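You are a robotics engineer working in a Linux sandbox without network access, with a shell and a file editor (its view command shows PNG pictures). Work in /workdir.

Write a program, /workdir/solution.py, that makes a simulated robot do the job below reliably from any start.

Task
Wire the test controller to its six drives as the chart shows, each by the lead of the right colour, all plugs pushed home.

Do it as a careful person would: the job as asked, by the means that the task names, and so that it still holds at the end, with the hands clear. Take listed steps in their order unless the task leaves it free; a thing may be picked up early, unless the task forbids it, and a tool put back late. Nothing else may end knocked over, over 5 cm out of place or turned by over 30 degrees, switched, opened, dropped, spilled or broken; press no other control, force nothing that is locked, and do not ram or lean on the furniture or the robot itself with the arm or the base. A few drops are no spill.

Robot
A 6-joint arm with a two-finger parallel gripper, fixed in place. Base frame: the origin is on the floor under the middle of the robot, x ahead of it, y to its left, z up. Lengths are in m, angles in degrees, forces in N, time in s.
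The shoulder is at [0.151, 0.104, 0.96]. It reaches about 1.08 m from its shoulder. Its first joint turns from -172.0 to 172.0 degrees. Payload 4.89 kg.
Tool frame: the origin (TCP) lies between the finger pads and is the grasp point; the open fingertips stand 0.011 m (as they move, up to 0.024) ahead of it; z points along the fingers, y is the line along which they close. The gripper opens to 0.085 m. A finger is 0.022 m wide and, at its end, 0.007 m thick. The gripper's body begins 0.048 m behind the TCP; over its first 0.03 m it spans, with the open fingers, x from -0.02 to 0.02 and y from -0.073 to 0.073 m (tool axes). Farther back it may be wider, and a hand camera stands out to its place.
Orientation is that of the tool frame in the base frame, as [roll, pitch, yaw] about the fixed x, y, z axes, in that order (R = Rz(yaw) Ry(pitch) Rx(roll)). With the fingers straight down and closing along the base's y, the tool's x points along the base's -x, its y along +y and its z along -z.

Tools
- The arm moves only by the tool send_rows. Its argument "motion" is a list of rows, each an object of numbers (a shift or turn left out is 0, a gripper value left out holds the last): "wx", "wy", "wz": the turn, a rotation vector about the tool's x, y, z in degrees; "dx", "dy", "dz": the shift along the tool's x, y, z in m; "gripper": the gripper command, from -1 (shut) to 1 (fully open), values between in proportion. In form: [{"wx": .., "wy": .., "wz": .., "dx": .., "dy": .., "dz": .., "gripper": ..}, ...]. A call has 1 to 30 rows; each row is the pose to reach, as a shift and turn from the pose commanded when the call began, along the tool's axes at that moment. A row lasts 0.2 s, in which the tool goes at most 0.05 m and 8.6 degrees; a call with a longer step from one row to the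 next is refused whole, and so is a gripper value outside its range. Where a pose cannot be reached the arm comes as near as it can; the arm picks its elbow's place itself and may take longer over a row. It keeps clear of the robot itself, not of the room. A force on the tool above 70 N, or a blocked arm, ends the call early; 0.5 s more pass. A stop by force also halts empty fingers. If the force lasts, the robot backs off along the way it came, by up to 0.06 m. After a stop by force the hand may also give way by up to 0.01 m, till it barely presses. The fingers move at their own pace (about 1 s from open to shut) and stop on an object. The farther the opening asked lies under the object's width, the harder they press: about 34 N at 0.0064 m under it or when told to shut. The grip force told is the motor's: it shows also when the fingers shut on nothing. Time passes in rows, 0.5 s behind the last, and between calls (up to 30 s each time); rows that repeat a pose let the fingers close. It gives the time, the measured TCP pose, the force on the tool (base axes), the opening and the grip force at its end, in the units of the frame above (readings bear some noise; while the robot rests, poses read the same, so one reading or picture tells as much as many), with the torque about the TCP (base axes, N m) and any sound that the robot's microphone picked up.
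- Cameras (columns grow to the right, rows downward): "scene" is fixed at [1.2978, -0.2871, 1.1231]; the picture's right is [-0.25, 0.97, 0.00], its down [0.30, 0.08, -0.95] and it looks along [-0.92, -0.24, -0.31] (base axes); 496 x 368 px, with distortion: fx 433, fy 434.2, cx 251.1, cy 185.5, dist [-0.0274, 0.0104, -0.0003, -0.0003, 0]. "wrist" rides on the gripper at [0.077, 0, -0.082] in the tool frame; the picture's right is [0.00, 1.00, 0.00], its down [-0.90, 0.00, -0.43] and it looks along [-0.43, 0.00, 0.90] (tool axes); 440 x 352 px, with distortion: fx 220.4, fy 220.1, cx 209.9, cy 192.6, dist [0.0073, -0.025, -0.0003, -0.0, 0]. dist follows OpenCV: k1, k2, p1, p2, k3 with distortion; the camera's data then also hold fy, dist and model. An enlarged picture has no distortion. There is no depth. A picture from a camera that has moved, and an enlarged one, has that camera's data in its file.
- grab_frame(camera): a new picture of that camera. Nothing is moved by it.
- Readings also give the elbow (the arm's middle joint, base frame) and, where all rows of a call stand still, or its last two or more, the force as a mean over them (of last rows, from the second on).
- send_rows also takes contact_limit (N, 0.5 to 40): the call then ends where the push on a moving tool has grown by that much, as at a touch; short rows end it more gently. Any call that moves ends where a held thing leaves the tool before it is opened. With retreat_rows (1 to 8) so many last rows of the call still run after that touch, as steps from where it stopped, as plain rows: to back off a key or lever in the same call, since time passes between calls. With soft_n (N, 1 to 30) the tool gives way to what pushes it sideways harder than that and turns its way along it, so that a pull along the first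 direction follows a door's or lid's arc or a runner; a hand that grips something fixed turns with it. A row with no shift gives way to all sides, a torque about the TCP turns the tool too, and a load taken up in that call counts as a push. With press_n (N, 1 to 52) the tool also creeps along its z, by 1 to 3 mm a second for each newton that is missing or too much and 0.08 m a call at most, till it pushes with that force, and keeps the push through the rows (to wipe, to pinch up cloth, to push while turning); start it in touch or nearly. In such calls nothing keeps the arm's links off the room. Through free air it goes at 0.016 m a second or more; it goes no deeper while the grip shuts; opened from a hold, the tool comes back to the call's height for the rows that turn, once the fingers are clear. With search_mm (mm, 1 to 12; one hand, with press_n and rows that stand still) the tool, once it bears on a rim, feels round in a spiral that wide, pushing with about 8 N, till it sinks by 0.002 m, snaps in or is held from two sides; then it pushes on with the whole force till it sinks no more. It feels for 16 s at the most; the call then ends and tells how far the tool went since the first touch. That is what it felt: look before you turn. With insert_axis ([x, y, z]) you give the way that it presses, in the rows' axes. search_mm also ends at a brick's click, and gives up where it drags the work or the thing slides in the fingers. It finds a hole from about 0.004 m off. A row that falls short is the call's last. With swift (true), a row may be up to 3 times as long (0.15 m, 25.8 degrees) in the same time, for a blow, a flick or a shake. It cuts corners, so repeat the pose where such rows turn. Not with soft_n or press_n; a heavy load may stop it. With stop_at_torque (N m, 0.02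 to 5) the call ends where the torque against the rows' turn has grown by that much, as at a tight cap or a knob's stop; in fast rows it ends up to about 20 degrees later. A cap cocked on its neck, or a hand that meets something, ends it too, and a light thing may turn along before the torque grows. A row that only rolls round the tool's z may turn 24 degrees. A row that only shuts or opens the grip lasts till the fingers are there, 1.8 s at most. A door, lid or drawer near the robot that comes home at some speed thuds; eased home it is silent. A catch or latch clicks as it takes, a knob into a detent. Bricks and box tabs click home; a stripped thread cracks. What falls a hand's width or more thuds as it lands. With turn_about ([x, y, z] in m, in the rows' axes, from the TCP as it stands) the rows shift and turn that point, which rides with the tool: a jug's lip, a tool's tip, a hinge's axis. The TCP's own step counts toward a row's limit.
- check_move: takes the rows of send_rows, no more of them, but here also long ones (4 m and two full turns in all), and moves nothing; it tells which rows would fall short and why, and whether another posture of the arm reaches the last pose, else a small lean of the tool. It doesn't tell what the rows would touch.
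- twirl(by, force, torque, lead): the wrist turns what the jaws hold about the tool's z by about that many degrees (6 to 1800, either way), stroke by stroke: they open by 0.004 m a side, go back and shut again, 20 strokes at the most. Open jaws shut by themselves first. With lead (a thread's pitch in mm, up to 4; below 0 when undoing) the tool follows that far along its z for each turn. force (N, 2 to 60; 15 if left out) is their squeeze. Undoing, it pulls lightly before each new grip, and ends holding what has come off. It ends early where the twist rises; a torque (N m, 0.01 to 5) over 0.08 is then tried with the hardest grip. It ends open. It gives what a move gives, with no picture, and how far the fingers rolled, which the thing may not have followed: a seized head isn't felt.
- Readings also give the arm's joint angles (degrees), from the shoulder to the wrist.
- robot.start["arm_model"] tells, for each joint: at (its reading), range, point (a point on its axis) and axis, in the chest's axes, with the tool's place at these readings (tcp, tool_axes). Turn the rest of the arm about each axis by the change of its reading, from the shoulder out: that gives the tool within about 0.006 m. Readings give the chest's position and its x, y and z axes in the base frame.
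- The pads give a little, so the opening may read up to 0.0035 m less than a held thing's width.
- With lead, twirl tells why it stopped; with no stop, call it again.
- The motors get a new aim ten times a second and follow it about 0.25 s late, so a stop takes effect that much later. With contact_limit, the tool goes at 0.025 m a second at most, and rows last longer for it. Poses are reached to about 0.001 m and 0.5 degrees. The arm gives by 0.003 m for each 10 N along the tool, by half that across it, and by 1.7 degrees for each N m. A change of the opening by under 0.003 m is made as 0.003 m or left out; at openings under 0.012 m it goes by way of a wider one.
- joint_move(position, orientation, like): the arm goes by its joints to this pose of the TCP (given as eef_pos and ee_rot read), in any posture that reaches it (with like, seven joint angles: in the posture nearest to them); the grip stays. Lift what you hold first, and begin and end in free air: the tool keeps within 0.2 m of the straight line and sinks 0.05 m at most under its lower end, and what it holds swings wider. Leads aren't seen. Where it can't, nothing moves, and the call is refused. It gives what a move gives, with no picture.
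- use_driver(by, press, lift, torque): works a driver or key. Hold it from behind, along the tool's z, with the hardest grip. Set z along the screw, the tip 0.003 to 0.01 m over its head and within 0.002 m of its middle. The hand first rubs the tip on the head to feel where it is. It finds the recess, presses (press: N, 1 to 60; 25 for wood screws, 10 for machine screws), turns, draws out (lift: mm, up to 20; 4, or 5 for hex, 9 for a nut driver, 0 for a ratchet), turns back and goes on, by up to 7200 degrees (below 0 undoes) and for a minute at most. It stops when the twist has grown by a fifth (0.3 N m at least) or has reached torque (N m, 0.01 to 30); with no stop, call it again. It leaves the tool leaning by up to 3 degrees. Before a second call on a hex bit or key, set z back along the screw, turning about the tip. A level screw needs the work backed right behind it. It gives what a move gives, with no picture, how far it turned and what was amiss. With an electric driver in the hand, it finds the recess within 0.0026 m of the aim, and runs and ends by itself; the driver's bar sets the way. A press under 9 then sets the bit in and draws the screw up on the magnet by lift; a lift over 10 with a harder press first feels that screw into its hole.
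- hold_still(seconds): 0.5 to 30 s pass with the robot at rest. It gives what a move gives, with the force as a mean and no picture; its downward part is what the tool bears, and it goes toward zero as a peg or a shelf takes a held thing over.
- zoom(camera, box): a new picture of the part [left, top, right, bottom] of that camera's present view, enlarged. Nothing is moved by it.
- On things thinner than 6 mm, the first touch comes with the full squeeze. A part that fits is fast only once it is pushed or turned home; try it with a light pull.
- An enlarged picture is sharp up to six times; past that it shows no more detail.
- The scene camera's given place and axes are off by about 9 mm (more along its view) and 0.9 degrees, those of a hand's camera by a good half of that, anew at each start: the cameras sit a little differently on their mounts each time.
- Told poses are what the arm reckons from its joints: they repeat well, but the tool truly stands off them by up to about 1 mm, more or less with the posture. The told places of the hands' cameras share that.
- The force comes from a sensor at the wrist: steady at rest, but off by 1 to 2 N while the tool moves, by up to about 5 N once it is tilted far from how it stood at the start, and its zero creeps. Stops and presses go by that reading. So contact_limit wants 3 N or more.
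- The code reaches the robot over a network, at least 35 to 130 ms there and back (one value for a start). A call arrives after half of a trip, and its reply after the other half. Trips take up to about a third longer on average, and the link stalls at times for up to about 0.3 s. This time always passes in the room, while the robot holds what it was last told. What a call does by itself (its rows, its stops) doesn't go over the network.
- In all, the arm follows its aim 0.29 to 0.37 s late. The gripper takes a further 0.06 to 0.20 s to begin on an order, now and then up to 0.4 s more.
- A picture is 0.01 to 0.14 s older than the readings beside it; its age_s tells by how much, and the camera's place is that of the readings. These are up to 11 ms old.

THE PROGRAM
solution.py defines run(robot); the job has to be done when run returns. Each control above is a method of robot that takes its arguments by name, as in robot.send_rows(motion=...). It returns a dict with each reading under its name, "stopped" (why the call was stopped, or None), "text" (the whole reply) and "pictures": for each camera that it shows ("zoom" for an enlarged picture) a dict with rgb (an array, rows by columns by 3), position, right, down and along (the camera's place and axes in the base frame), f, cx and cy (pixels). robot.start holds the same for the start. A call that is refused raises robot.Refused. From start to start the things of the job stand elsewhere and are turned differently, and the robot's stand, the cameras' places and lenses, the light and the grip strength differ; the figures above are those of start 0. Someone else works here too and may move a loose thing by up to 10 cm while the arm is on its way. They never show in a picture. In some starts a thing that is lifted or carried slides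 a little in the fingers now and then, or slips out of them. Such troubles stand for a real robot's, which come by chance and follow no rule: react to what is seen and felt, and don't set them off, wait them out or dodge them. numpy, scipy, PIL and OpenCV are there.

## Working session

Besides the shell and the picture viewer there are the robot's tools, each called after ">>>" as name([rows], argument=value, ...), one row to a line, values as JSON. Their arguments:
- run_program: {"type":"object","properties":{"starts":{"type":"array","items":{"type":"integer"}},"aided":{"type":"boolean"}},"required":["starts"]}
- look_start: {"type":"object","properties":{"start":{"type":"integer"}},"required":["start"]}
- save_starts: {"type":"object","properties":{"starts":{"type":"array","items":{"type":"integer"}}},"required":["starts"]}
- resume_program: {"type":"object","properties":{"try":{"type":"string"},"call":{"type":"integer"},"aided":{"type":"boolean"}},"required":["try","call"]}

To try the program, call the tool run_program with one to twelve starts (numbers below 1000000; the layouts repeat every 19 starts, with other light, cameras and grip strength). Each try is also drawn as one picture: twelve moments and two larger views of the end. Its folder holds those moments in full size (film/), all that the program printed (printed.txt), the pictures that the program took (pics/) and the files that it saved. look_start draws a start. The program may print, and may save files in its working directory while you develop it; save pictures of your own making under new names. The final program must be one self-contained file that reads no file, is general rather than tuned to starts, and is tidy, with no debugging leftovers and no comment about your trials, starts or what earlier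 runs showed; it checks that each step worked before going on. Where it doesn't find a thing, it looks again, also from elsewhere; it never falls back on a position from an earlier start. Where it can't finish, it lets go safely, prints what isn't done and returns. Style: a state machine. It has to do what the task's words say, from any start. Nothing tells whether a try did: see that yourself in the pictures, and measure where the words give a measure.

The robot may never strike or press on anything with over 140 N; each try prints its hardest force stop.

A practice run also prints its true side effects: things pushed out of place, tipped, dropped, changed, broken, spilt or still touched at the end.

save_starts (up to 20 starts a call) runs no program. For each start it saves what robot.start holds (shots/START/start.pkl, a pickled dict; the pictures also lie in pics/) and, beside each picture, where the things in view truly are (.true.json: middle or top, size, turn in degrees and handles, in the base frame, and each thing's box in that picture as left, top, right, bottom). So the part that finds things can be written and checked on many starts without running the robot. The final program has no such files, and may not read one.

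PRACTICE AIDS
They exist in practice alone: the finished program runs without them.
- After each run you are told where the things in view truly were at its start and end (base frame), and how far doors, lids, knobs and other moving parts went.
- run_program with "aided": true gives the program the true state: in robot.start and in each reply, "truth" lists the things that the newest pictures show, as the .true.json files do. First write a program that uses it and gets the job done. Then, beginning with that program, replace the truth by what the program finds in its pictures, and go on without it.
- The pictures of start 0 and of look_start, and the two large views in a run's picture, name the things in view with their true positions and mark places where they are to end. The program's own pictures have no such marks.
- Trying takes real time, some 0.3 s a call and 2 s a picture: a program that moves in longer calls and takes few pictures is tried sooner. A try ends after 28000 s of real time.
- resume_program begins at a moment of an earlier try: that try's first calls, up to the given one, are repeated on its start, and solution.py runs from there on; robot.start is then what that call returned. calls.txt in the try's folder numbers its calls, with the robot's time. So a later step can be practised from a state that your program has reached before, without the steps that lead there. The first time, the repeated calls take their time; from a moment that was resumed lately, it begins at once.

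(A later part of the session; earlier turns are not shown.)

View /workdir/tmp/v.png

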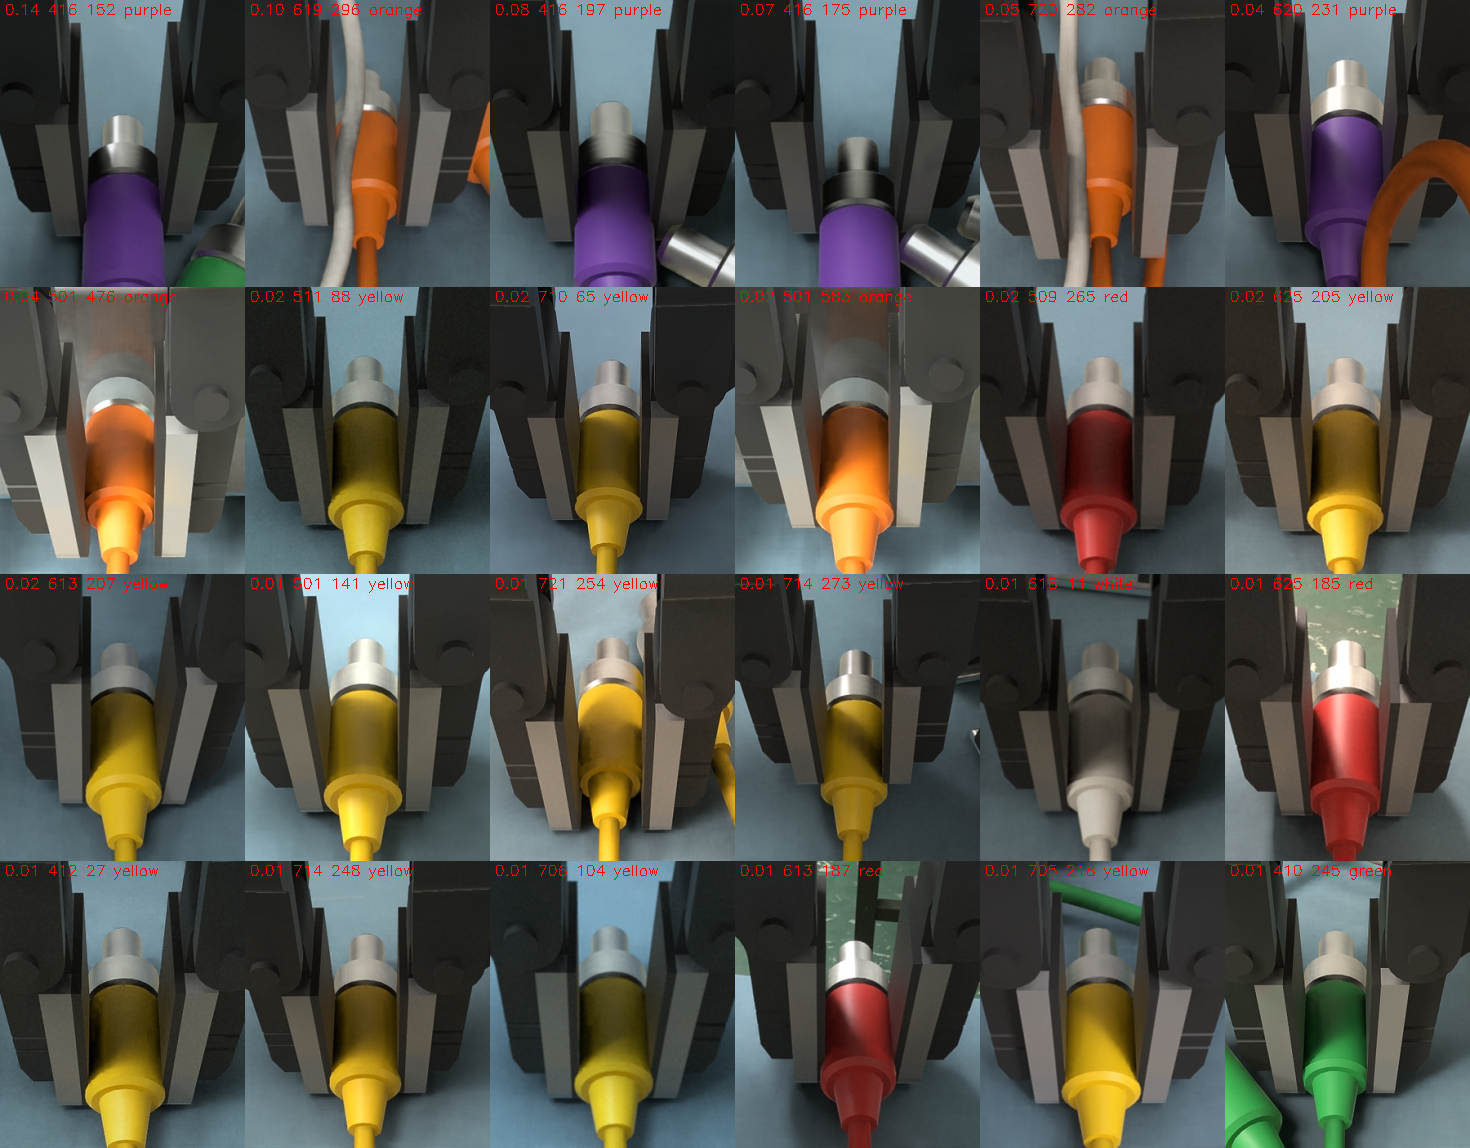

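```bash
cd /workdir && wc -l src/*.py && cat src/f_job.py
```

```text
   347 src/a_base.py
   113 src/b_row.py
    91 src/b_text.py
   297 src/c_plug.py
   271 src/d_bench.py
   141 src/e_plan.py
   739 src/f_job.py
    43 src/t_collect.py
    38 src/z_dev.py
  2080 total


# --------------------------------------------------------------------------------------- job

CARRY_HEIGHT = 0.095        # of a held plug over the bench
STANDOFF = 0.017            # of its tip from the socket while it is lined up
PIN_LENGTH = PLUG_TIP - PLUG_SHOULDER
HANG_HEIGHT = 0.35          # a lead that is held by one plug hangs down this far,
HANG_BACK = 0.09            # and its other plug hangs this far behind the held one
MOST_PICKS = 45
MOST_FREEINGS = 10
MOST_TROUBLES = 40


class Job:
    """A state machine: each state is a method that does one step, checks it and returns the next state."""

    def __init__(self, robot):
        self.robot = robot
        self.arm = Arm(robot)
        self.row = self.bench = None
        self.sightings, self.drives, self.sockets = [], [], []
        self.overview = self.edges = self.spots = self.top_view = None
        self.loose, self.doubtful = [], []
        self.colour = self.spotted = self.plug = self.grasp = None
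        self.source = self.socket = self.landing = self.hole = None
        self.held = self.as_taken = None
        self.snagged = self.putting_down = False
        self.aim_offset, self.pad_middle = np.zeros(3), 0.0
        self.starts = self.picks = self.pushes = self.troubles = 0
        self.failures, self.pinched_places, self.trail = [], [], []
        self.caught = set()
        self.freeings, self.rested = Counter(), {colour: [] for colour in COLOURS}

    def run(self, state):
        while state is not None:
            print("state", state.__name__)  # DEV
            try:
                state = state()
            except (Trouble, self.robot.Refused, ValueError, IndexError) as trouble:
                if not isinstance(trouble, (Trouble, self.robot.Refused)): print(traceback.format_exc())  # DEV
                print(f"{state.__name__}: {trouble}")
                self.troubles += 1
                state = self.recover if self.troubles < MOST_TROUBLES else self.finish

    # Helpers

    @property
    def seated(self):
        return [socket.seated_plug(self.row) for socket in self.sockets if socket.filled and socket is not self.source]

    @property
    def anchor(self):
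        """Where the cord of the lead in hand leaves its seated plug, if it has one."""
        return next((plug.along(PLUG_REAR) for plug in self.seated if plug.colour == self.colour), None)

    @property
    def unfinished(self):
        return [colour for colour in COLOURS if self.open_ends(colour) and self.freeings[colour] < MOST_FREEINGS]

    def mates(self, colour, plug):
        """The loose plugs of a lead, other than the one that lies nearest to `plug`."""
        plugs = [other for other in self.loose if other.colour == colour]
        if plug is not None:
            plugs = sorted(plugs, key=lambda other: np.linalg.norm(other.centre - plug.centre))[1:]
        return plugs

    def ends(self, colour):
        return [socket for socket in self.sockets if socket.colour == colour]

    def open_ends(self, colour):
        return [socket for socket in self.ends(colour) if not socket.filled]

    def failed_entries(self, plug):
        """Where the fingers came down in the failed tries at a plug that lies at this place."""
        return [entry for place, entry in self.failures if np.linalg.norm(place - plug.centre) < 0.012]

    def lookout(self, azimuth):
        """A pose high above everything that looks down and away from the robot."""
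        place = self.arm.pivots[0] + 0.5 * level(azimuth)
        return np.r_[place[:2], USUAL_BENCH_HEIGHT + 0.48], hand_axes(azimuth)

    def swing_to(self, azimuth):
        now = self.arm.azimuth(self.arm.place)
        angles = np.linspace(now, azimuth, int(abs(azimuth - now) / 30) + 2)[1:]
        self.arm.move(*(self.lookout(angle) for angle in angles if self.arm.reaches(*self.lookout(angle))),
                      opening=FULL_OPENING)

    def face_row(self, left, spin, pitch, distance, height):
        """Put the camera at a distance from a point of the row, facing it; nearer the middle if the reach needs it."""
        heading = self.row.heading + spin
        for share in (1.0, 0.9, 0.8, 0.65, 0.5):
            camera = self.row.point(share * left, 0, height) - distance * level(heading)
            place, axes = self.arm.camera_pose(camera, hand_axes(heading, pitch))
            axes = self.arm.lean_to_reach(place, axes)
            if self.arm.reaches(place, axes):
                break
        self.arm.move((place, axes))

    def map_bench(self, views, least):
        """Map the bench and list its loose plugs; tells whether each unfinished lead shows one."""
        row = self.row
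        grid = patch(row.point(0, 0.2, PLUG_RADIUS), row.left, row.inward, 0.52, 0.2, 0.001)
        self.overview = BenchMap(views, grid, 0.001, row, self.seated, self.bench)
        self.edges = self.overview.edge_distance()
        self.loose = [plug for colour in self.unfinished
                      for plug in self.overview.plugs(colour, least)[:len(self.open_ends(colour))]]
        for plug in self.loose: print("  loose", plug.colour, row.local(plug.centre), round(wrap(heading_of(plug.axis) - row.heading)), round(plug.score, 2))  # DEV
        return {plug.colour for plug in self.loose} == set(self.unfinished)

    def held_plug(self):
        centre, axis = self.held
        return Plug(self.colour, self.arm.place + self.arm.axes @ centre, self.arm.axes @ axis)

    def grips_plug(self):
        return 0.0125 < self.arm.gap < 0.0178

    def carry_through(self, *goals, step):
        self.arm.move(*goals, step=step)
        if not self.grips_plug():
            raise Trouble("the plug has slipped")

    def draw_through(self, *goals):
        """Carry the plug slowly where its cord may catch; tells whether it got through."""
        arm = self.arm
        poses = [(arm.place, arm.axes), *arm.path(goals, 0.02)]
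        stopped = arm.follow(poses[1:], contact_limit=7)
        passed = int(np.argmin([np.linalg.norm(place - arm.place) for place, _ in poses]))
        self.trail = poses[:max(passed, 1)]
        if not self.grips_plug():
            raise Trouble("the plug has slipped")
        if not stopped and np.linalg.norm(poses[-1][0] - arm.place) > 0.02:
            raise Trouble("a move fell short")
        return not stopped

    def raised(self, height):
        """The hand's pose with the held plug straight up at a height over the bench."""
        place = self.arm.place + (height - self.row.local(self.held_plug().centre)[2]) * UP
        return place, self.arm.lean_to_reach(place, self.arm.axes)

    def rolled_pose(self, centre, roll):
        """The pose that holds the plug level at `centre`, facing the row, with the hand rolled round it."""
        held_centre, held_axis = self.held
        side = unit(np.cross(held_axis, [0, 0, 1.0]))
        axes = hand_axes(self.row.heading, 0, roll) @ np.array([-held_axis, side, np.cross(-held_axis, side)])
        return centre - axes @ held_centre, axes

    def pose_for_plug(self, centre, also_ahead=0.0):
        """Such a pose, rolled no more than the reach needs."""
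        for roll in sorted(range(-44, 45, 4), key=abs):
            place, axes = self.rolled_pose(centre, roll)
            if all(self.arm.reaches(place + ahead * self.row.inward, axes) for ahead in {0.0, also_ahead}):
                return place, axes
        raise Trouble("a pose of the plug is out of reach")

    def note_hold(self, plug):
        """Work out how the plug sits in the fingers from how it lay; tells whether a picture bears that out."""
        arm = self.arm
        height = self.row.local(plug.centre)[2] - PLUG_RADIUS
        if abs(height) < 0.0013 and abs(plug.axis[2]) < 0.06:
            plug = Plug(plug.colour, plug.centre - height * UP, level(heading_of(plug.axis)))
        centre = (plug.centre - arm.place) @ arm.axes
        self.held = np.array([centre[0], self.pad_middle, centre[2]]), unit(plug.axis @ arm.axes * [1, 0, 1])
        self.as_taken = None
        return self.measure_held() is not None

    def measure_held(self):
        """Follow any slide of the plug since it was taken; returns the picture, or None if that isn't clear."""
        arm = self.arm
        view = arm.look(self.held_plug().along(0.012), 3.1)
        seen = fit_held_plug(view, self.held_plug(), arm.axes)
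        now = np.array([seen.centre - arm.place, seen.axis]) @ arm.axes
        across_sight = np.cross(unit(seen.centre - view.place) @ arm.axes, [0, 1.0, 0])

        def differs(change, slack):
            shifts = change[0] + np.array([[PLUG_REAR], [PLUG_TIP]]) * change[1]
            return np.abs(shifts @ across_sight).max() > slack or np.abs(shifts[:, ::2]).max() > 3 * slack

        surprise = differs(now - self.held, 0.0025)
        if seen.score < (0.72 if surprise else 0.6):
            print("  unclear hold", round(seen.score, 2), surprise)  # DEV
            return None
        if self.as_taken is None:
            self.as_taken = now if surprise else np.array(self.held), now
        pose, measure = self.as_taken
        centre, axis = pose + (now - measure) * differs(now - measure, 0.0009)
        before = self.held  # DEV
        if seen.score > 0.8:
            self.pad_middle = now[0, 1]
        self.held = np.array([centre[0], self.pad_middle, centre[2]]), unit(axis * [1, 0, 1])
        print("  held", self.held, round(seen.score, 2), "was", before, "seen", now[0], now[1])  # DEV
        if differs(now - measure, 0.0009): print("  slid", np.round(1000 * (now - measure)[0], 1), round(np.degrees((now - measure)[1, 2])))  # DEV
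        return view

    def depth(self):
        """How far the held plug's tip is inside the plane of the sockets."""
        return -self.row.local(self.held_plug().along(PLUG_TIP))[1]

    def draw_back(self):
        """Draw the held plug straight back from the row, to where it is lined up."""
        self.carry_through((self.arm.place - (self.depth() + STANDOFF) * self.row.inward, self.arm.axes), step=0.004)

    # States that find out what is to be done

    def find_controller(self):
        arm = self.arm
        self.starts += 1
        hint = busy_point(View(self.robot.start["pictures"]["scene"]))
        first = arm.azimuth(arm.place if hint is None else hint) + (0, 12, -12)[self.starts - 1]
        for swing in (0, -25, 25, -55, 55, -90, 90, -125, 125):
            if abs(first + swing) > 150 or not arm.reaches(*self.lookout(first + swing)):
                continue
            self.swing_to(first + swing)
            self.row = spot_controller(arm.look(), arm.pivots[0])
            if self.row is None:
                continue
            self.face_row(0, 0, 15, 0.19, 0.24)
            view = arm.look()
            pixels = find_ports(view, self.row)
            if pixels is not None:
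                self.sightings = [(view, np.arange(6), pixels)]
                self.row, _, error = fit_row(self.sightings, self.row)
                if error < 0.5:
                    return self.calibrate
        raise Trouble("the controller isn't found")

    def calibrate(self):
        """Look at the ports from several sides; that fixes both the row and how the camera sits on the hand."""
        for look in ((0, 35, 35, 0.2, 0.15), (0, -35, 35, 0.2, 0.15), (0, 0, 0, 0.14, 0.21)):
            self.face_row(*look)
            view = self.arm.look()
            found = [find_socket(view, self.row.point(left, 0, PORT_HEIGHT), self.row, 0.013) for left in PORT_OFFSETS]
            ports = [index for index, place in enumerate(found) if place is not None]
            if len(ports) < 3:
                raise Trouble("the ports aren't seen")
            self.sightings.append((view, np.array(ports), view.project([found[index] for index in ports])))
            self.row, self.arm.fix, error = fit_row(self.sightings, self.row)
        print(self.row, self.arm.fix, error)  # DEV
        if error > 0.4:
            raise Trouble("the looks at the ports don't agree")
        self.bench = bench_colour(view.rgb, np.median(view.rgb, axis=(0, 1)))
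        self.spots = spots_on_bench(self.arm, self.row)
        return self.read_drives

    def read_drives(self):
        self.drives = []
        for side in (1, -1):
            for left, distance, height in ((0.285, 0.17, 0.2), (0.24, 0.22, 0.2), (0.31, 0.22, 0.16)):
                self.face_row(side * left, 0, 15, distance, height)
                found = find_drives(self.arm.look(self.row.point(side * 0.285, 0, 0.04), 1.5), self.row, side)
                print("  drives", [round(float(self.row.local(place)[0]), 4) for place, _ in found])  # DEV
                if len(found) == 3:
                    break
            else:
                raise Trouble("the drives aren't found")
            self.drives += found
        return self.read_wiring

    def read_wiring(self):
        """Read the chart behind the controller; its lines give each socket the colour of its lead."""
        row = self.row
        for left, pitch, distance, height, zoom in ((0, 39, 0.15, 0.42, 1.5), (-0.06, 36, 0.12, 0.44, 1.6),
                                                    (0.06, 36, 0.12, 0.44, 1.6), (0, 44, 0.22, 0.46, 1.3)):
            self.face_row(left, 0, pitch, distance, height)
            chart = read_chart(self.arm.look(row.point(0, -0.22, 0.1), zoom))
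            matches = None if chart is None else match_names(chart[1], [name for _, name in self.drives])
            print("  chart", chart and chart[0], matches)  # DEV
            if matches is not None:
                for letter, offset, colour, index in zip("ABCDEF", PORT_OFFSETS, chart[0], matches):
                    self.sockets += [Socket(f"port {letter}", row.point(offset, 0, PORT_HEIGHT), colour),
                                     Socket(f"the drive for port {letter}", self.drives[index][0], colour)]
                return self.survey
        raise Trouble("the chart can't be read")

    # States that watch the bench and choose

    def survey(self):
        """Look at the whole bench: where the loose plugs lie, and whether the sockets are as they were left."""
        arm, row = self.arm, self.row
        self.colour = self.spotted = self.plug = self.grasp = self.source = self.socket = self.landing = None
        self.face_row(0, 0, -7, 0.19, 0.52)
        if not self.map_bench([arm.look(row.point(left, 0.165, 0), 1.8) for left in (0.215, -0.215)], 0.6):
            views = []
            for left in (0.215, -0.215):
                self.face_row(left, 0, -10, 0.22, 0.42)
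                views.append(arm.look(row.point(left, 0.18, 0), 1.3))
            self.map_bench(views, 0.45)
        if not self.unfinished:
            self.doubtful = self.sockets
< truncated lines 301-470 >
...rm.place - 0.001 * down, axes)])
        arm.grip(0)
        print("  gap", arm.gap)  # DEV
        if not 0.0008 < arm.gap < 0.006:
            raise Trouble("the fingers don't hold the cord alone")
        goal = np.r_[goal[:2], arm.place[2] + 0.03]
        pinched = arm.place
        if arm.feel(pinched + 0.03 * UP, 5) or arm.feel(goal, 5, axes=arm.lean_to_reach(goal, axes)):
            arm.move((arm.place + 0.3 * (pinched - arm.place), arm.axes), step=0.01)
        return self.let_go

    def inspect(self):
        """Look at the chosen plug from right above, and plan the grasp."""
        arm, row = self.arm, self.row
        plug = self.spotted = self.plug
        axes, _ = grasp_axes(arm, plug, row, self.seated)
        if axes is None:
            raise Trouble("the plug is out of reach")
        place, _ = arm.camera_pose(plug.centre - 0.195 * axes[:, 2], axes)
        for _ in range(4):
            if not arm.reaches(place, axes):
                place = place + 0.02 * axes[:, 0]
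        arm.move((place, arm.lean_to_reach(place, axes)), opening=0.027)
        self.top_view = arm.look(plug.centre, 2.4)
        grid = patch(plug.centre, row.left, row.inward, 0.09, 0.09, 0.001)
        bench_map = BenchMap([self.top_view], grid, 0.001, row, self.seated, self.bench)
        nearby = [other for colour in COLOURS
                  for other in bench_map.plugs(colour, 0.5 if colour == plug.colour else 0.6)]
        alike = [other for other in nearby if other.colour == plug.colour]
        if not alike:
            raise Trouble("the plug is no longer there")
        found = min(alike, key=lambda other: np.linalg.norm(other.centre - plug.centre))
        self.plug = fit_lying_plug(self.top_view, found if self.source is None else plug)
        if plug.colour == "white" and self.source is None:
            self.plug = right_way_round(self.top_view, self.bench, self.plug)
        if self.plug.score < 0.25:
            raise Trouble("the plug doesn't lie flat and free")
        others = [other for other in nearby if other is not found]
        self.grasp = plan_grasp(arm, self.plug, bench_map, others, row, self.seated, self.failed_entries(plug))
        print("  plug", row.local(self.plug.centre), self.plug.axis, round(self.plug.score, 2), round(found.score, 2))  # DEV
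        if self.grasp is None:
            raise Trouble("there is no way to take the plug")
        print("  grasp", {k: np.round(v, 3) for k, v in vars(self.grasp).items() if k != "axes"}, self.grasp.axes[:, 2])  # DEV
        return self.take_plug

    def take_plug(self):
        arm, row, grasp = self.arm, self.row, self.grasp
        axes, down = grasp.axes, grasp.axes[:, 2]
        hover = grasp_place(self.plug.along(np.clip(grasp.entry, -0.03, 0.01)), axes, grasp.opening, row) - 0.05 * down
        above = hover - 0.035 * down if arm.reaches(hover - 0.035 * down, axes) else hover
        arm.move((above, axes), (hover, axes), opening=grasp.opening)
        view = arm.look(self.plug.along(0.005), 3)
        plug = fit_plug([self.top_view, view], self.plug, axes, np.array([0.003, 0.003, 0.004, 0.01, 0.15, 0.1]))
        check = fit_plug([view], plug, axes, np.full(6, 0.001), (0.001, 0.0006))
        print("  plug", row.local(plug.centre), plug.axis, round(plug.score, 2), round(check.score, 2))  # DEV
        if check.score < 0.3:
            raise Trouble("the plug has moved")
        self.plug = plug
        entry, hold = (grasp_place(plug.along(along) - self.pad_middle * axes[:, 1], axes, grasp.opening, row)
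                       for along in (grasp.entry, grasp.hold))
        arm.move((entry - 0.02 * down, axes), step=0.015)
        if abs(grasp.entry - grasp.hold) > 0.001 and not arm.feel(entry - 0.004 * down, 5, axes=axes):
            arm.feel(hold - 0.004 * down, 6, axes=axes)
        if arm.feel(hold + 0.001 * down, 4, step=0.0025, axes=axes):
            print("  touch", round((arm.place - hold) @ down, 4))  # DEV
            if np.linalg.norm(hold - arm.place) > 0.005:
                raise Trouble("the fingers land on something")
            arm.follow([(arm.place - 0.001 * down, axes)])
        arm.grip(0)
        if not self.grips_plug():
            raise Trouble("the fingers don't hold the plug alone")
        sits_well = self.note_hold(plug)
        self.pushes = 0
        if self.source is not None:
            return self.push_again if self.landing is None and self.source.redone == 1 else self.unplug
        if grasp.back_out:
            behind = arm.place - grasp.back_out * level(heading_of(plug.axis)) + 0.004 * UP
            self.carry_through((behind, axes), step=0.01)
        if not sits_well:
            self.failures.append((self.spotted.centre, grasp.entry))
            self.rested[self.colour].append(plug.centre)
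        if self.socket is None or not sits_well:
            return self.set_aside
        return self.carry if self.landing is None else self.lay_out

    def set_aside(self):
        """Lay the held plug down: well out from the row if it is in the way or its lead is anchored, else nearby."""
        row, plug = self.row, self.held_plug()
        wanted_out = SET_ASIDE_OUT if self.socket is None or self.anchor is not None else row.local(plug.centre)[1]
        _, spot = self.resting_place(plug, self.plug, wanted_out)
        self.rested[self.colour].append(spot)
        print("  aside", row.local(spot))  # DEV
        height = max(row.local(plug.centre)[2], 0.03)
        self.draw_through(self.raised(height), self.pose_for_plug(spot + (height - PLUG_RADIUS) * UP))
        self.set_down()
        return self.let_go

    def set_down(self):
        height = self.row.local(self.held_plug().centre)[2] - PLUG_RADIUS
        if height > 0.015 and self.arm.feel(self.arm.place - (height - 0.012) * UP, 4):
            return
        self.arm.feel(self.raised(PLUG_RADIUS + 0.002)[0], 4, step=0.002)

    def lay_out(self):
        """Lift the lead clear of the others, and lay it down so that its other plug lands on a free spot."""
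        arm, row = self.arm, self.row
        above = self.socket.place - (PLUG_TIP + STANDOFF + 0.015) * row.inward + (CARRY_HEIGHT - PORT_HEIGHT) * UP
        start = self.landing + 0.03 * unit((self.landing - above) * [1, 1, 0]) + HANG_BACK * row.inward
        left = row.local(self.held_plug().centre)[0]
        lifted = row.point(left, 0.12 if self.source is None else 0.22, HANG_HEIGHT + 0.06)
        lift = self.raised(0.1), self.pose_for_plug(lifted)
        if not self.snagged:
            self.carry_through(*lift, step=0.025)
        elif not self.draw_through(*lift):
            return self.put_back
        self.carry_through(self.pose_for_plug(np.r_[start[:2], lifted[2]]), step=0.03)
        drop = HANG_HEIGHT - CARRY_HEIGHT
        arc = [np.r_[(start + np.sin(angle) * (above - start))[:2], above[2] + np.cos(angle) * drop]
               for angle in np.radians(np.arange(0, 91, 15))]
        self.carry_through(*map(self.pose_for_plug, arc), step=0.025)
        return self.lower

    def carry(self):
        """Bring a lead's second plug over its socket, never farther from the first than it lay."""
        row = self.row
        away = (self.held_plug().along(PLUG_REAR) - self.anchor) * [1, 1, 0]
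        place, axes = self.raised(CARRY_HEIGHT)
        place = place - unit(away) * np.clip(np.linalg.norm(away) - 0.27, 0, 0.04)
        above = self.socket.place - (PLUG_TIP + STANDOFF + 0.04) * row.inward + (CARRY_HEIGHT - PORT_HEIGHT) * UP
        return self.lower if self.draw_through((place, axes), self.pose_for_plug(above)) else self.put_back

    def put_back(self):
        """The cord has caught: take the plug back the way it came. The lead is then to be drawn free."""
        print("  caught")  # DEV
        self.caught.add(self.colour)
        self.carry_through(*((place + 0.002 * UP, axes) for place, axes in reversed(self.trail)), step=0.02)
        return self.let_go

    def lower(self):
        ready = self.socket.place - (PLUG_TIP + STANDOFF) * self.row.inward
        above = self.pose_for_plug(ready + (CARRY_HEIGHT - PORT_HEIGHT) * UP)
        self.carry_through(above, step=0.015)
        place, axes = self.pose_for_plug(ready, 0.035)
        if self.arm.feel(place, 4.5, step=0.01, axes=axes):
            self.carry_through(above, step=0.015)
            raise Trouble("the plug meets something on its way down")
        if not self.grips_plug():
            raise Trouble("the plug has slipped")
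        return self.line_up

    # States that plug in

    def line_up(self):
        """Measure the plug in the fingers and the socket in one picture, and bring the two in line."""
        row, socket = self.row, self.socket
        for _ in range(4):
            view = self.measure_held()
            at_home = self.rolled_pose(socket.seated_plug(row).centre, 0)
            if view is None or hand_clearance(*at_home, self.arm.gap, row, []) < 0.0015:
                raise Trouble("the plug sits badly in the fingers")
            hole = find_socket(view, socket.place, row, 0.004)
            print("  hole", None if hole is None else row.axes @ (hole - socket.place))  # DEV
            self.hole = socket.place + (0 if hole is None else (hole - socket.place) @ row.left) * row.left
            plug = self.held_plug()
            miss = np.linalg.norm(self.hole - STANDOFF * row.inward - plug.along(PLUG_TIP))
            if miss < 0.003 and plug.axis @ row.inward > np.cos(np.radians(4)):
                return self.enter
            self.carry_through(self.pose_for_plug(self.hole - (PLUG_TIP + STANDOFF) * row.inward, 0.035), step=0.01)
        raise Trouble("the plug can't be lined up")

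    def enter(self):
        """Slide the pin into the socket; if it meets the rim, feel round for the hole."""
        arm, row = self.arm, self.row
        place, axes = self.pose_for_plug(self.hole + self.aim_offset - (PLUG_TIP + 0.004) * row.inward, 0.02)
        self.carry_through((place, axes), step=0.007)
        print("  miss", row.axes @ (self.hole - self.held_plug().along(PLUG_TIP)))  # DEV
        arm.sounds.clear()
        arm.feel(place + (PIN_LENGTH + 0.014) * row.inward, 12, step=0.002, axes=axes)
        print("  depth", round(self.depth(), 4))  # DEV
        if self.depth() < 0.004 and self.grips_plug():
            arm.rows([{}] * 3, press_n=20, search_mm=4, insert_axis=list(map(float, row.inward @ arm.axes)))
            print("  searched, depth", round(self.depth(), 4))  # DEV
        return self.push_home if self.depth() > 0.004 or arm.heard("snap") else self.back_out

    def push_home(self):
        arm, row = self.arm, self.row
        for limit in (18, 28):
            if not self.grips_plug():
                raise Trouble("the plug has slipped")
            arm.feel(arm.place + 0.02 * row.inward, limit, step=0.002)
            print("  depth", round(self.depth(), 4))  # DEV
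            if arm.heard("snap"):
                break
        else:
            return self.back_out
        off_line = (self.held_plug().centre - self.hole) @ np.array([row.left, UP]).T
        self.aim_offset += 0.3 * (np.clip(off_line, -0.0015, 0.0015) @ np.array([row.left, UP]) - self.aim_offset)
        self.socket.filled = True
        return self.let_go

    def push_again(self):
        self.arm.feel(self.arm.place + 0.02 * self.row.inward, 20, step=0.002)
        return self.let_go

    def unplug(self):
        self.source.filled = False
        self.draw_back()
        return self.line_up if self.landing is None else self.lay_out

    def back_out(self):
        """Draw a plug that isn't home out of its socket, to line it up anew."""
        self.draw_back()
        self.pushes += 1
        if self.pushes >= 3:
            raise Trouble("the plug doesn't go home")
        print("  backed out")  # DEV
        return self.line_up

    # States that let go

    def let_go(self):
        """Open the hand and lift it; if a cord has hooked on a finger, give way to it and open wider."""
        arm = self.arm
        arm.grip(max(0.026, arm.gap + 0.005))
        self.held, self.putting_down = None, False
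        for _ in range(4):
            start = arm.place
            rise = min(self.row.origin[2] + 0.13 - start[2], 0.07)
            place = start - rise * arm.axes[:, 2]
            if rise < 0.005 or not arm.feel(place, 6, step=0.01, axes=arm.lean_to_reach(place, arm.axes)):
                break
            print("  hooked", arm.force)  # DEV
            pull = np.clip(arm.force[:2], -4, 4) / 4
            arm.feel(np.r_[start[:2] + 0.015 * pull, (start[2] + arm.place[2]) / 2], 10, step=0.01)
            arm.grip(0.042)
        return self.survey

    def recover(self):
        """Get back to an empty hand over the bench; a plug that is still held is laid down first."""
        arm, row = self.arm, self.row
        if not self.sockets:
            return self.find_controller if self.starts < 3 else self.finish
        if self.held is None or not self.grips_plug():
            if self.held is None and self.spotted is not None:
                self.failures.append((self.spotted.centre, 0.0 if self.grasp is None else self.grasp.entry))
                self.spotted = None
            return self.let_go
        if self.putting_down:
            self.set_down()
            return self.let_go
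        self.putting_down = True
        left, _, height = row.local(self.held_plug().centre)
        if height > 0.15:
            self.carry_through(self.pose_for_plug(row.point(left - np.copysign(0.2, left), 0.12, 0.08)), step=0.02)
        elif self.depth() > -0.03 and abs(height - PORT_HEIGHT) < 0.015:
            self.carry_through((arm.place - (self.depth() + 0.035) * row.inward, arm.axes), step=0.008)
        return self.set_aside

    def finish(self):
        """Leave the hand open and clear of the work, and tell what isn't done."""
        arm = self.arm
        try:
            arm.grip(max(0.026, arm.gap))
            if self.row is not None and self.row.local(arm.place)[2] < 0.25:
                place = np.r_[arm.place[:2], self.row.origin[2] + 0.25]
                arm.move((place, arm.lean_to_reach(place, arm.axes)))
        except (Trouble, self.robot.Refused) as trouble:
            print(f"finish: {trouble}")
        if not self.sockets:
            print("Not done: the controller, its drives or the chart couldn't be made out.")
        for socket in self.sockets:
            if not socket.filled:
                print(f"Not done: the {socket.colour} lead isn't plugged into {socket.name}.")
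            elif not socket.seen_home:
                print(f"Not sure: the {socket.colour} plug in {socket.name} wasn't seen to be home.")
        print("filled", sum(s.filled for s in self.sockets), "home", sum(s.seen_home for s in self.sockets), "picks", self.picks, "troubles", self.troubles, "t", arm.reply["t"])  # DEV


def run(robot):
    job = Job(robot)
    job.run(job.find_controller)
```

```bash
cd /workdir && sed -n 298,474p src/f_job.py
```

```text
        changed, looked_from = False, None
        for socket in sorted(self.doubtful, key=lambda socket: socket.place @ row.left):
            home, left = socket.seated_plug(row), row.local(socket.place)[0]
            for aside, distance in ((0.045, 0.08), (-0.03, 0.12)):
                if looked_from is None or abs(left - looked_from) > 0.05 or aside < 0:
                    looked_from = left + aside
                    self.face_row(looked_from, 0, 0, distance, 0.25)
                plug = fit_seated_plug(arm.look(home.centre, 3), self.bench, home)
                if plug is not None:
                    socket.stands_out = (home.centre - plug.centre) @ row.inward
                    break
            changed |= socket.filled != (plug is not None)
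            socket.filled = plug is not None
        filled = [socket for socket in self.doubtful if socket.filled]
        lefts = np.array([row.local(socket.place)[0] for socket in filled])
        offsets = np.array([socket.stands_out for socket in filled])
        if len(filled) > 8:
            offsets -= theilslopes(offsets, lefts)[0] * lefts
            offsets -= min(np.median(offsets), 0.001)
        for socket, offset in zip(filled, offsets):
            socket.seen_home = offset < (0.0007 if len(filled) > 8 else 0.003)
        for socket in filled:
            if not socket.seen_home and socket.redone < (3 if socket.stands_out > 0.002 else 1):
                socket.redone += 1
                print("  chose", socket.colour, "standing out at", socket.name, np.round(1000 * offsets, 1))  # DEV
                self.colour, self.source, self.socket = socket.colour, socket, socket
                self.plug = Plug(socket.colour, socket.seated_plug(row).along(-socket.stands_out), row.inward)
                return self.inspect
        if changed:
            self.map_bench(self.overview.views, 0.6)
        return self.choose

    def choose(self):
        """Finish a begun lead if that can be done; else free a lead whose plugs can't be taken, or begin one."""
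        unfinished = self.unfinished
        if not unfinished and self.doubtful is not self.sockets:
            return self.survey
        if not unfinished or self.picks >= MOST_PICKS:
            return self.finish
        self.picks += 1
        options = self.ways_to_take([colour for colour in COLOURS if not self.open_ends(colour)])
        begun = [colour for colour in options if len(self.open_ends(colour)) == 1]
        stuck = [colour for colour in unfinished
                 if colour not in options and (self.freeings[colour] < 3 or not options)]
        if begun:
            self.colour = min(begun, key=lambda colour: options[colour][0][0])
            self.plug, self.socket = options[self.colour][0][1], self.open_ends(self.colour)[0]
        elif stuck:
            self.colour = min(stuck, key=self.freeings.__getitem__)
            return self.free_lead
        else:
            self.begin_lead(options)
        print("  chose", self.colour, self.row.local(self.plug.centre), "->", self.socket.name.replace("the drive for port ", "dr.").replace("port ", "") if self.socket else "aside", "" if self.landing is None else self.row.local(self.landing))  # DEV
        return self.inspect

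    def on_bench(self):
        """The loose plugs that don't hang over the bench's rim."""
        return [plug for plug in self.loose if self.overview.at([plug.centre], self.edges)[0] > 0.003]

    def ways_to_take(self, finished):
        """For each colour, the plugs that can be taken with the cost of that, the easiest first."""
        options = {}
        for plug in self.on_bench():
            freeings, failed = self.freeings[plug.colour], self.failed_entries(plug)
            others = [other for other in self.loose if other is not plug]
            trapped = len(self.open_ends(plug.colour)) == 1 and self.overview.passes_under(plug, finished, others)
            if trapped: print("  trapped", plug.colour)  # DEV
            if trapped and freeings < 3 or plug.colour in self.caught or len(failed) >= 2 + freeings // 2:
                continue
            grasp = plan_grasp(self.arm, plug, self.overview, others, self.row, self.seated, failed)
            if grasp is not None:
                shut_in = any(under_drape(plug, self.ends(colour), self.row) for colour in finished)
                options.setdefault(plug.colour, []).append((min(grasp.cost, 4) + 0.8 * shut_in + len(failed), plug))
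        return {colour: sorted(plugs, key=lambda option: option[0]) for colour, plugs in options.items()}

    def plan_lay_out(self, colour, options):
        """The best way to begin a lead: its cost, the plug to take, its socket, and where the other plug is to lie.

        A cord that is laid out against its own curl tends to spring back into a loop.
        """
        overview, ends = self.overview, self.ends(colour)
        room = overview.room(colour, self.loose)
        landings = list(plan_landings(self.arm, ends, self.spots, overview, room, self.edges, self.row))
        ways = []
        for grasp_cost, plug in options:
            curl = overview.curl(plug)
            for cost, socket, spot in landings:
                against = max(-curl * np.sign((spot - socket.place) @ self.row.left), 0)
                ways.append((0.5 * grasp_cost + 0.3 * cost + 0.7 * against, plug, socket, spot))
        return min(ways, key=lambda way: way[0])

    def resting_place(self, plug, as_it_lay, wanted_out):
        return plan_resting_place(plug, wanted_out, self.anchor, self.mates(plug.colour, as_it_lay),
                                  self.rested[plug.colour], self.spots, self.overview,
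                                  self.overview.room(plug.colour, self.loose), self.edges, self.row)

    def begin_lead(self, options):
        """Choose the next lead, or first a plug of another one that its cord would cover.

        A lead that hangs over the bench's rim by one plug goes before all others.
        """
        row = self.row
        leads = {colour: self.ends(colour) for colour in COLOURS}
        free = {colour: [plug for cost, plug in plugs if cost < plugs[0][0] + 0.7] for colour, plugs in options.items()}
        crossings = self.overview.crossings(self.loose)
        costs = order_costs(free, leads, crossings, row)
        plans = {colour: self.plan_lay_out(colour, plugs) for colour, plugs in options.items()}
        print("  order", {c[:2]: (round(float(costs[c]), 2), round(float(options[c][0][0]), 2), round(float(plans[c][0]), 2)) for c in free}, crossings)  # DEV
        dangling = [colour for colour, plugs in free.items() if self.overview.dangles(plugs[0], self.loose, self.edges)]
        if dangling: print("  dangling", dangling)  # DEV
        first = min(dangling or free, key=lambda colour: costs[colour] + plans[colour][0])
        for colour, plugs in free.items():
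            covered = colour != first and all(under_drape(plug, leads[first], row) for plug in plugs)
            if covered and not dangling and len(self.rested[colour]) < 2:
                self.colour = colour
                self.plug = min(plugs, key=lambda plug: self.resting_place(plug, plug, SET_ASIDE_OUT)[0]
                                - 15 * row.local(plug.centre)[1])
                return
        self.colour = first
        _, self.plug, self.socket, self.landing = plans[first]
        print("  curl", round(self.overview.curl(self.plug), 2))  # DEV
        self.snagged = any((first, colour) in crossings for colour in COLOURS if not self.open_ends(colour))

    def free_lead(self):
        """A lead that is plugged in at one end is pulled and laid out anew; any other is drawn free by its cord."""
        colour = self.colour
        self.freeings[colour] += 1
        self.caught.discard(colour)
        if self.anchor is None or self.freeings[colour] % 3 == 0:
            self.plug = next((plug for plug in self.on_bench() if plug.colour == colour), None)
            print("  chose", self.colour, self.plug and self.row.local(self.plug.centre), "-> drag")  # DEV
            return self.drag_cord
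        source = next(socket for socket in self.ends(colour) if socket.filled)
        _, self.plug, self.socket, self.landing = self.plan_lay_out(colour, [(0, source.seated_plug(self.row))])
        self.source, self.snagged = source, True
        print("  chose", self.colour, "anew from", source.name, "to", self.socket.name, self.row.local(self.landing), self.overview.curl(self.plug))  # DEV
        return self.inspect

    # States that take and move a lead

    def drag_cord(self):
        """Pinch a cord where it lies free, and draw its plug out to a free place."""
        arm, row, overview = self.arm, self.row, self.overview
        points, tails = cord_to_plug(overview, self.colour, self.plug, self.anchor, self.loose, row)
        mates, self.plug = self.mates(self.colour, self.plug), None
        plan = plan_cord_grasp(arm, self.colour, points, tails, overview, self.edges, row, self.seated,
                               self.pinched_places)
        if plan is None:
            raise Trouble(f"the {self.colour} lead can't be taken anywhere")
        index, axes = plan
        self.pinched_places.append(points[index])
        end = points[-1] + tails[-1] * unit(points[-1] - points[-3])
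        goal = plan_drag(points[index], tails[index], end, self.anchor, mates, self.spots, overview,
                         overview.room(self.colour, self.loose), self.edges, row)
        print("  drag", row.local(points[index]), round(tails[index], 3), "end", row.local(end), "to", row.local(goal))  # DEV
        down = axes[:, 2]
        place = grasp_place(overview.slide_along_sight(points[index], CORD_RADIUS), axes, 0.02, row)
        hover = place - (0.12 if arm.reaches(place - 0.12 * down, axes) else 0.06) * down
        arm.move((hover, axes), opening=0.02)
        arm.move((place - 0.02 * down, axes), step=0.02)
        arm.feel(place + 0.004 * down, 4, step=0.002)
        arm.follow([(arm.place - 0.001 * down, axes)])
        arm.grip(0)
        print("  gap", arm.gap)  # DEV
        if not 0.0008 < arm.gap < 0.006:
            raise Trouble("the fingers don't hold the cord alone")
        goal = np.r_[goal[:2], arm.place[2] + 0.03]
        pinched = arm.place
        if arm.feel(pinched + 0.03 * UP, 5) or arm.feel(goal, 5, axes=arm.lean_to_reach(goal, axes)):
            arm.move((arm.place + 0.3 * (pinched - arm.place), arm.axes), step=0.01)
        return self.let_go

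    def inspect(self):
        """Look at the chosen plug from right above, and plan the grasp."""
        arm, row = self.arm, self.row
        plug = self.spotted = self.plug
        axes, _ = grasp_axes(arm, plug, row, self.seated)
```

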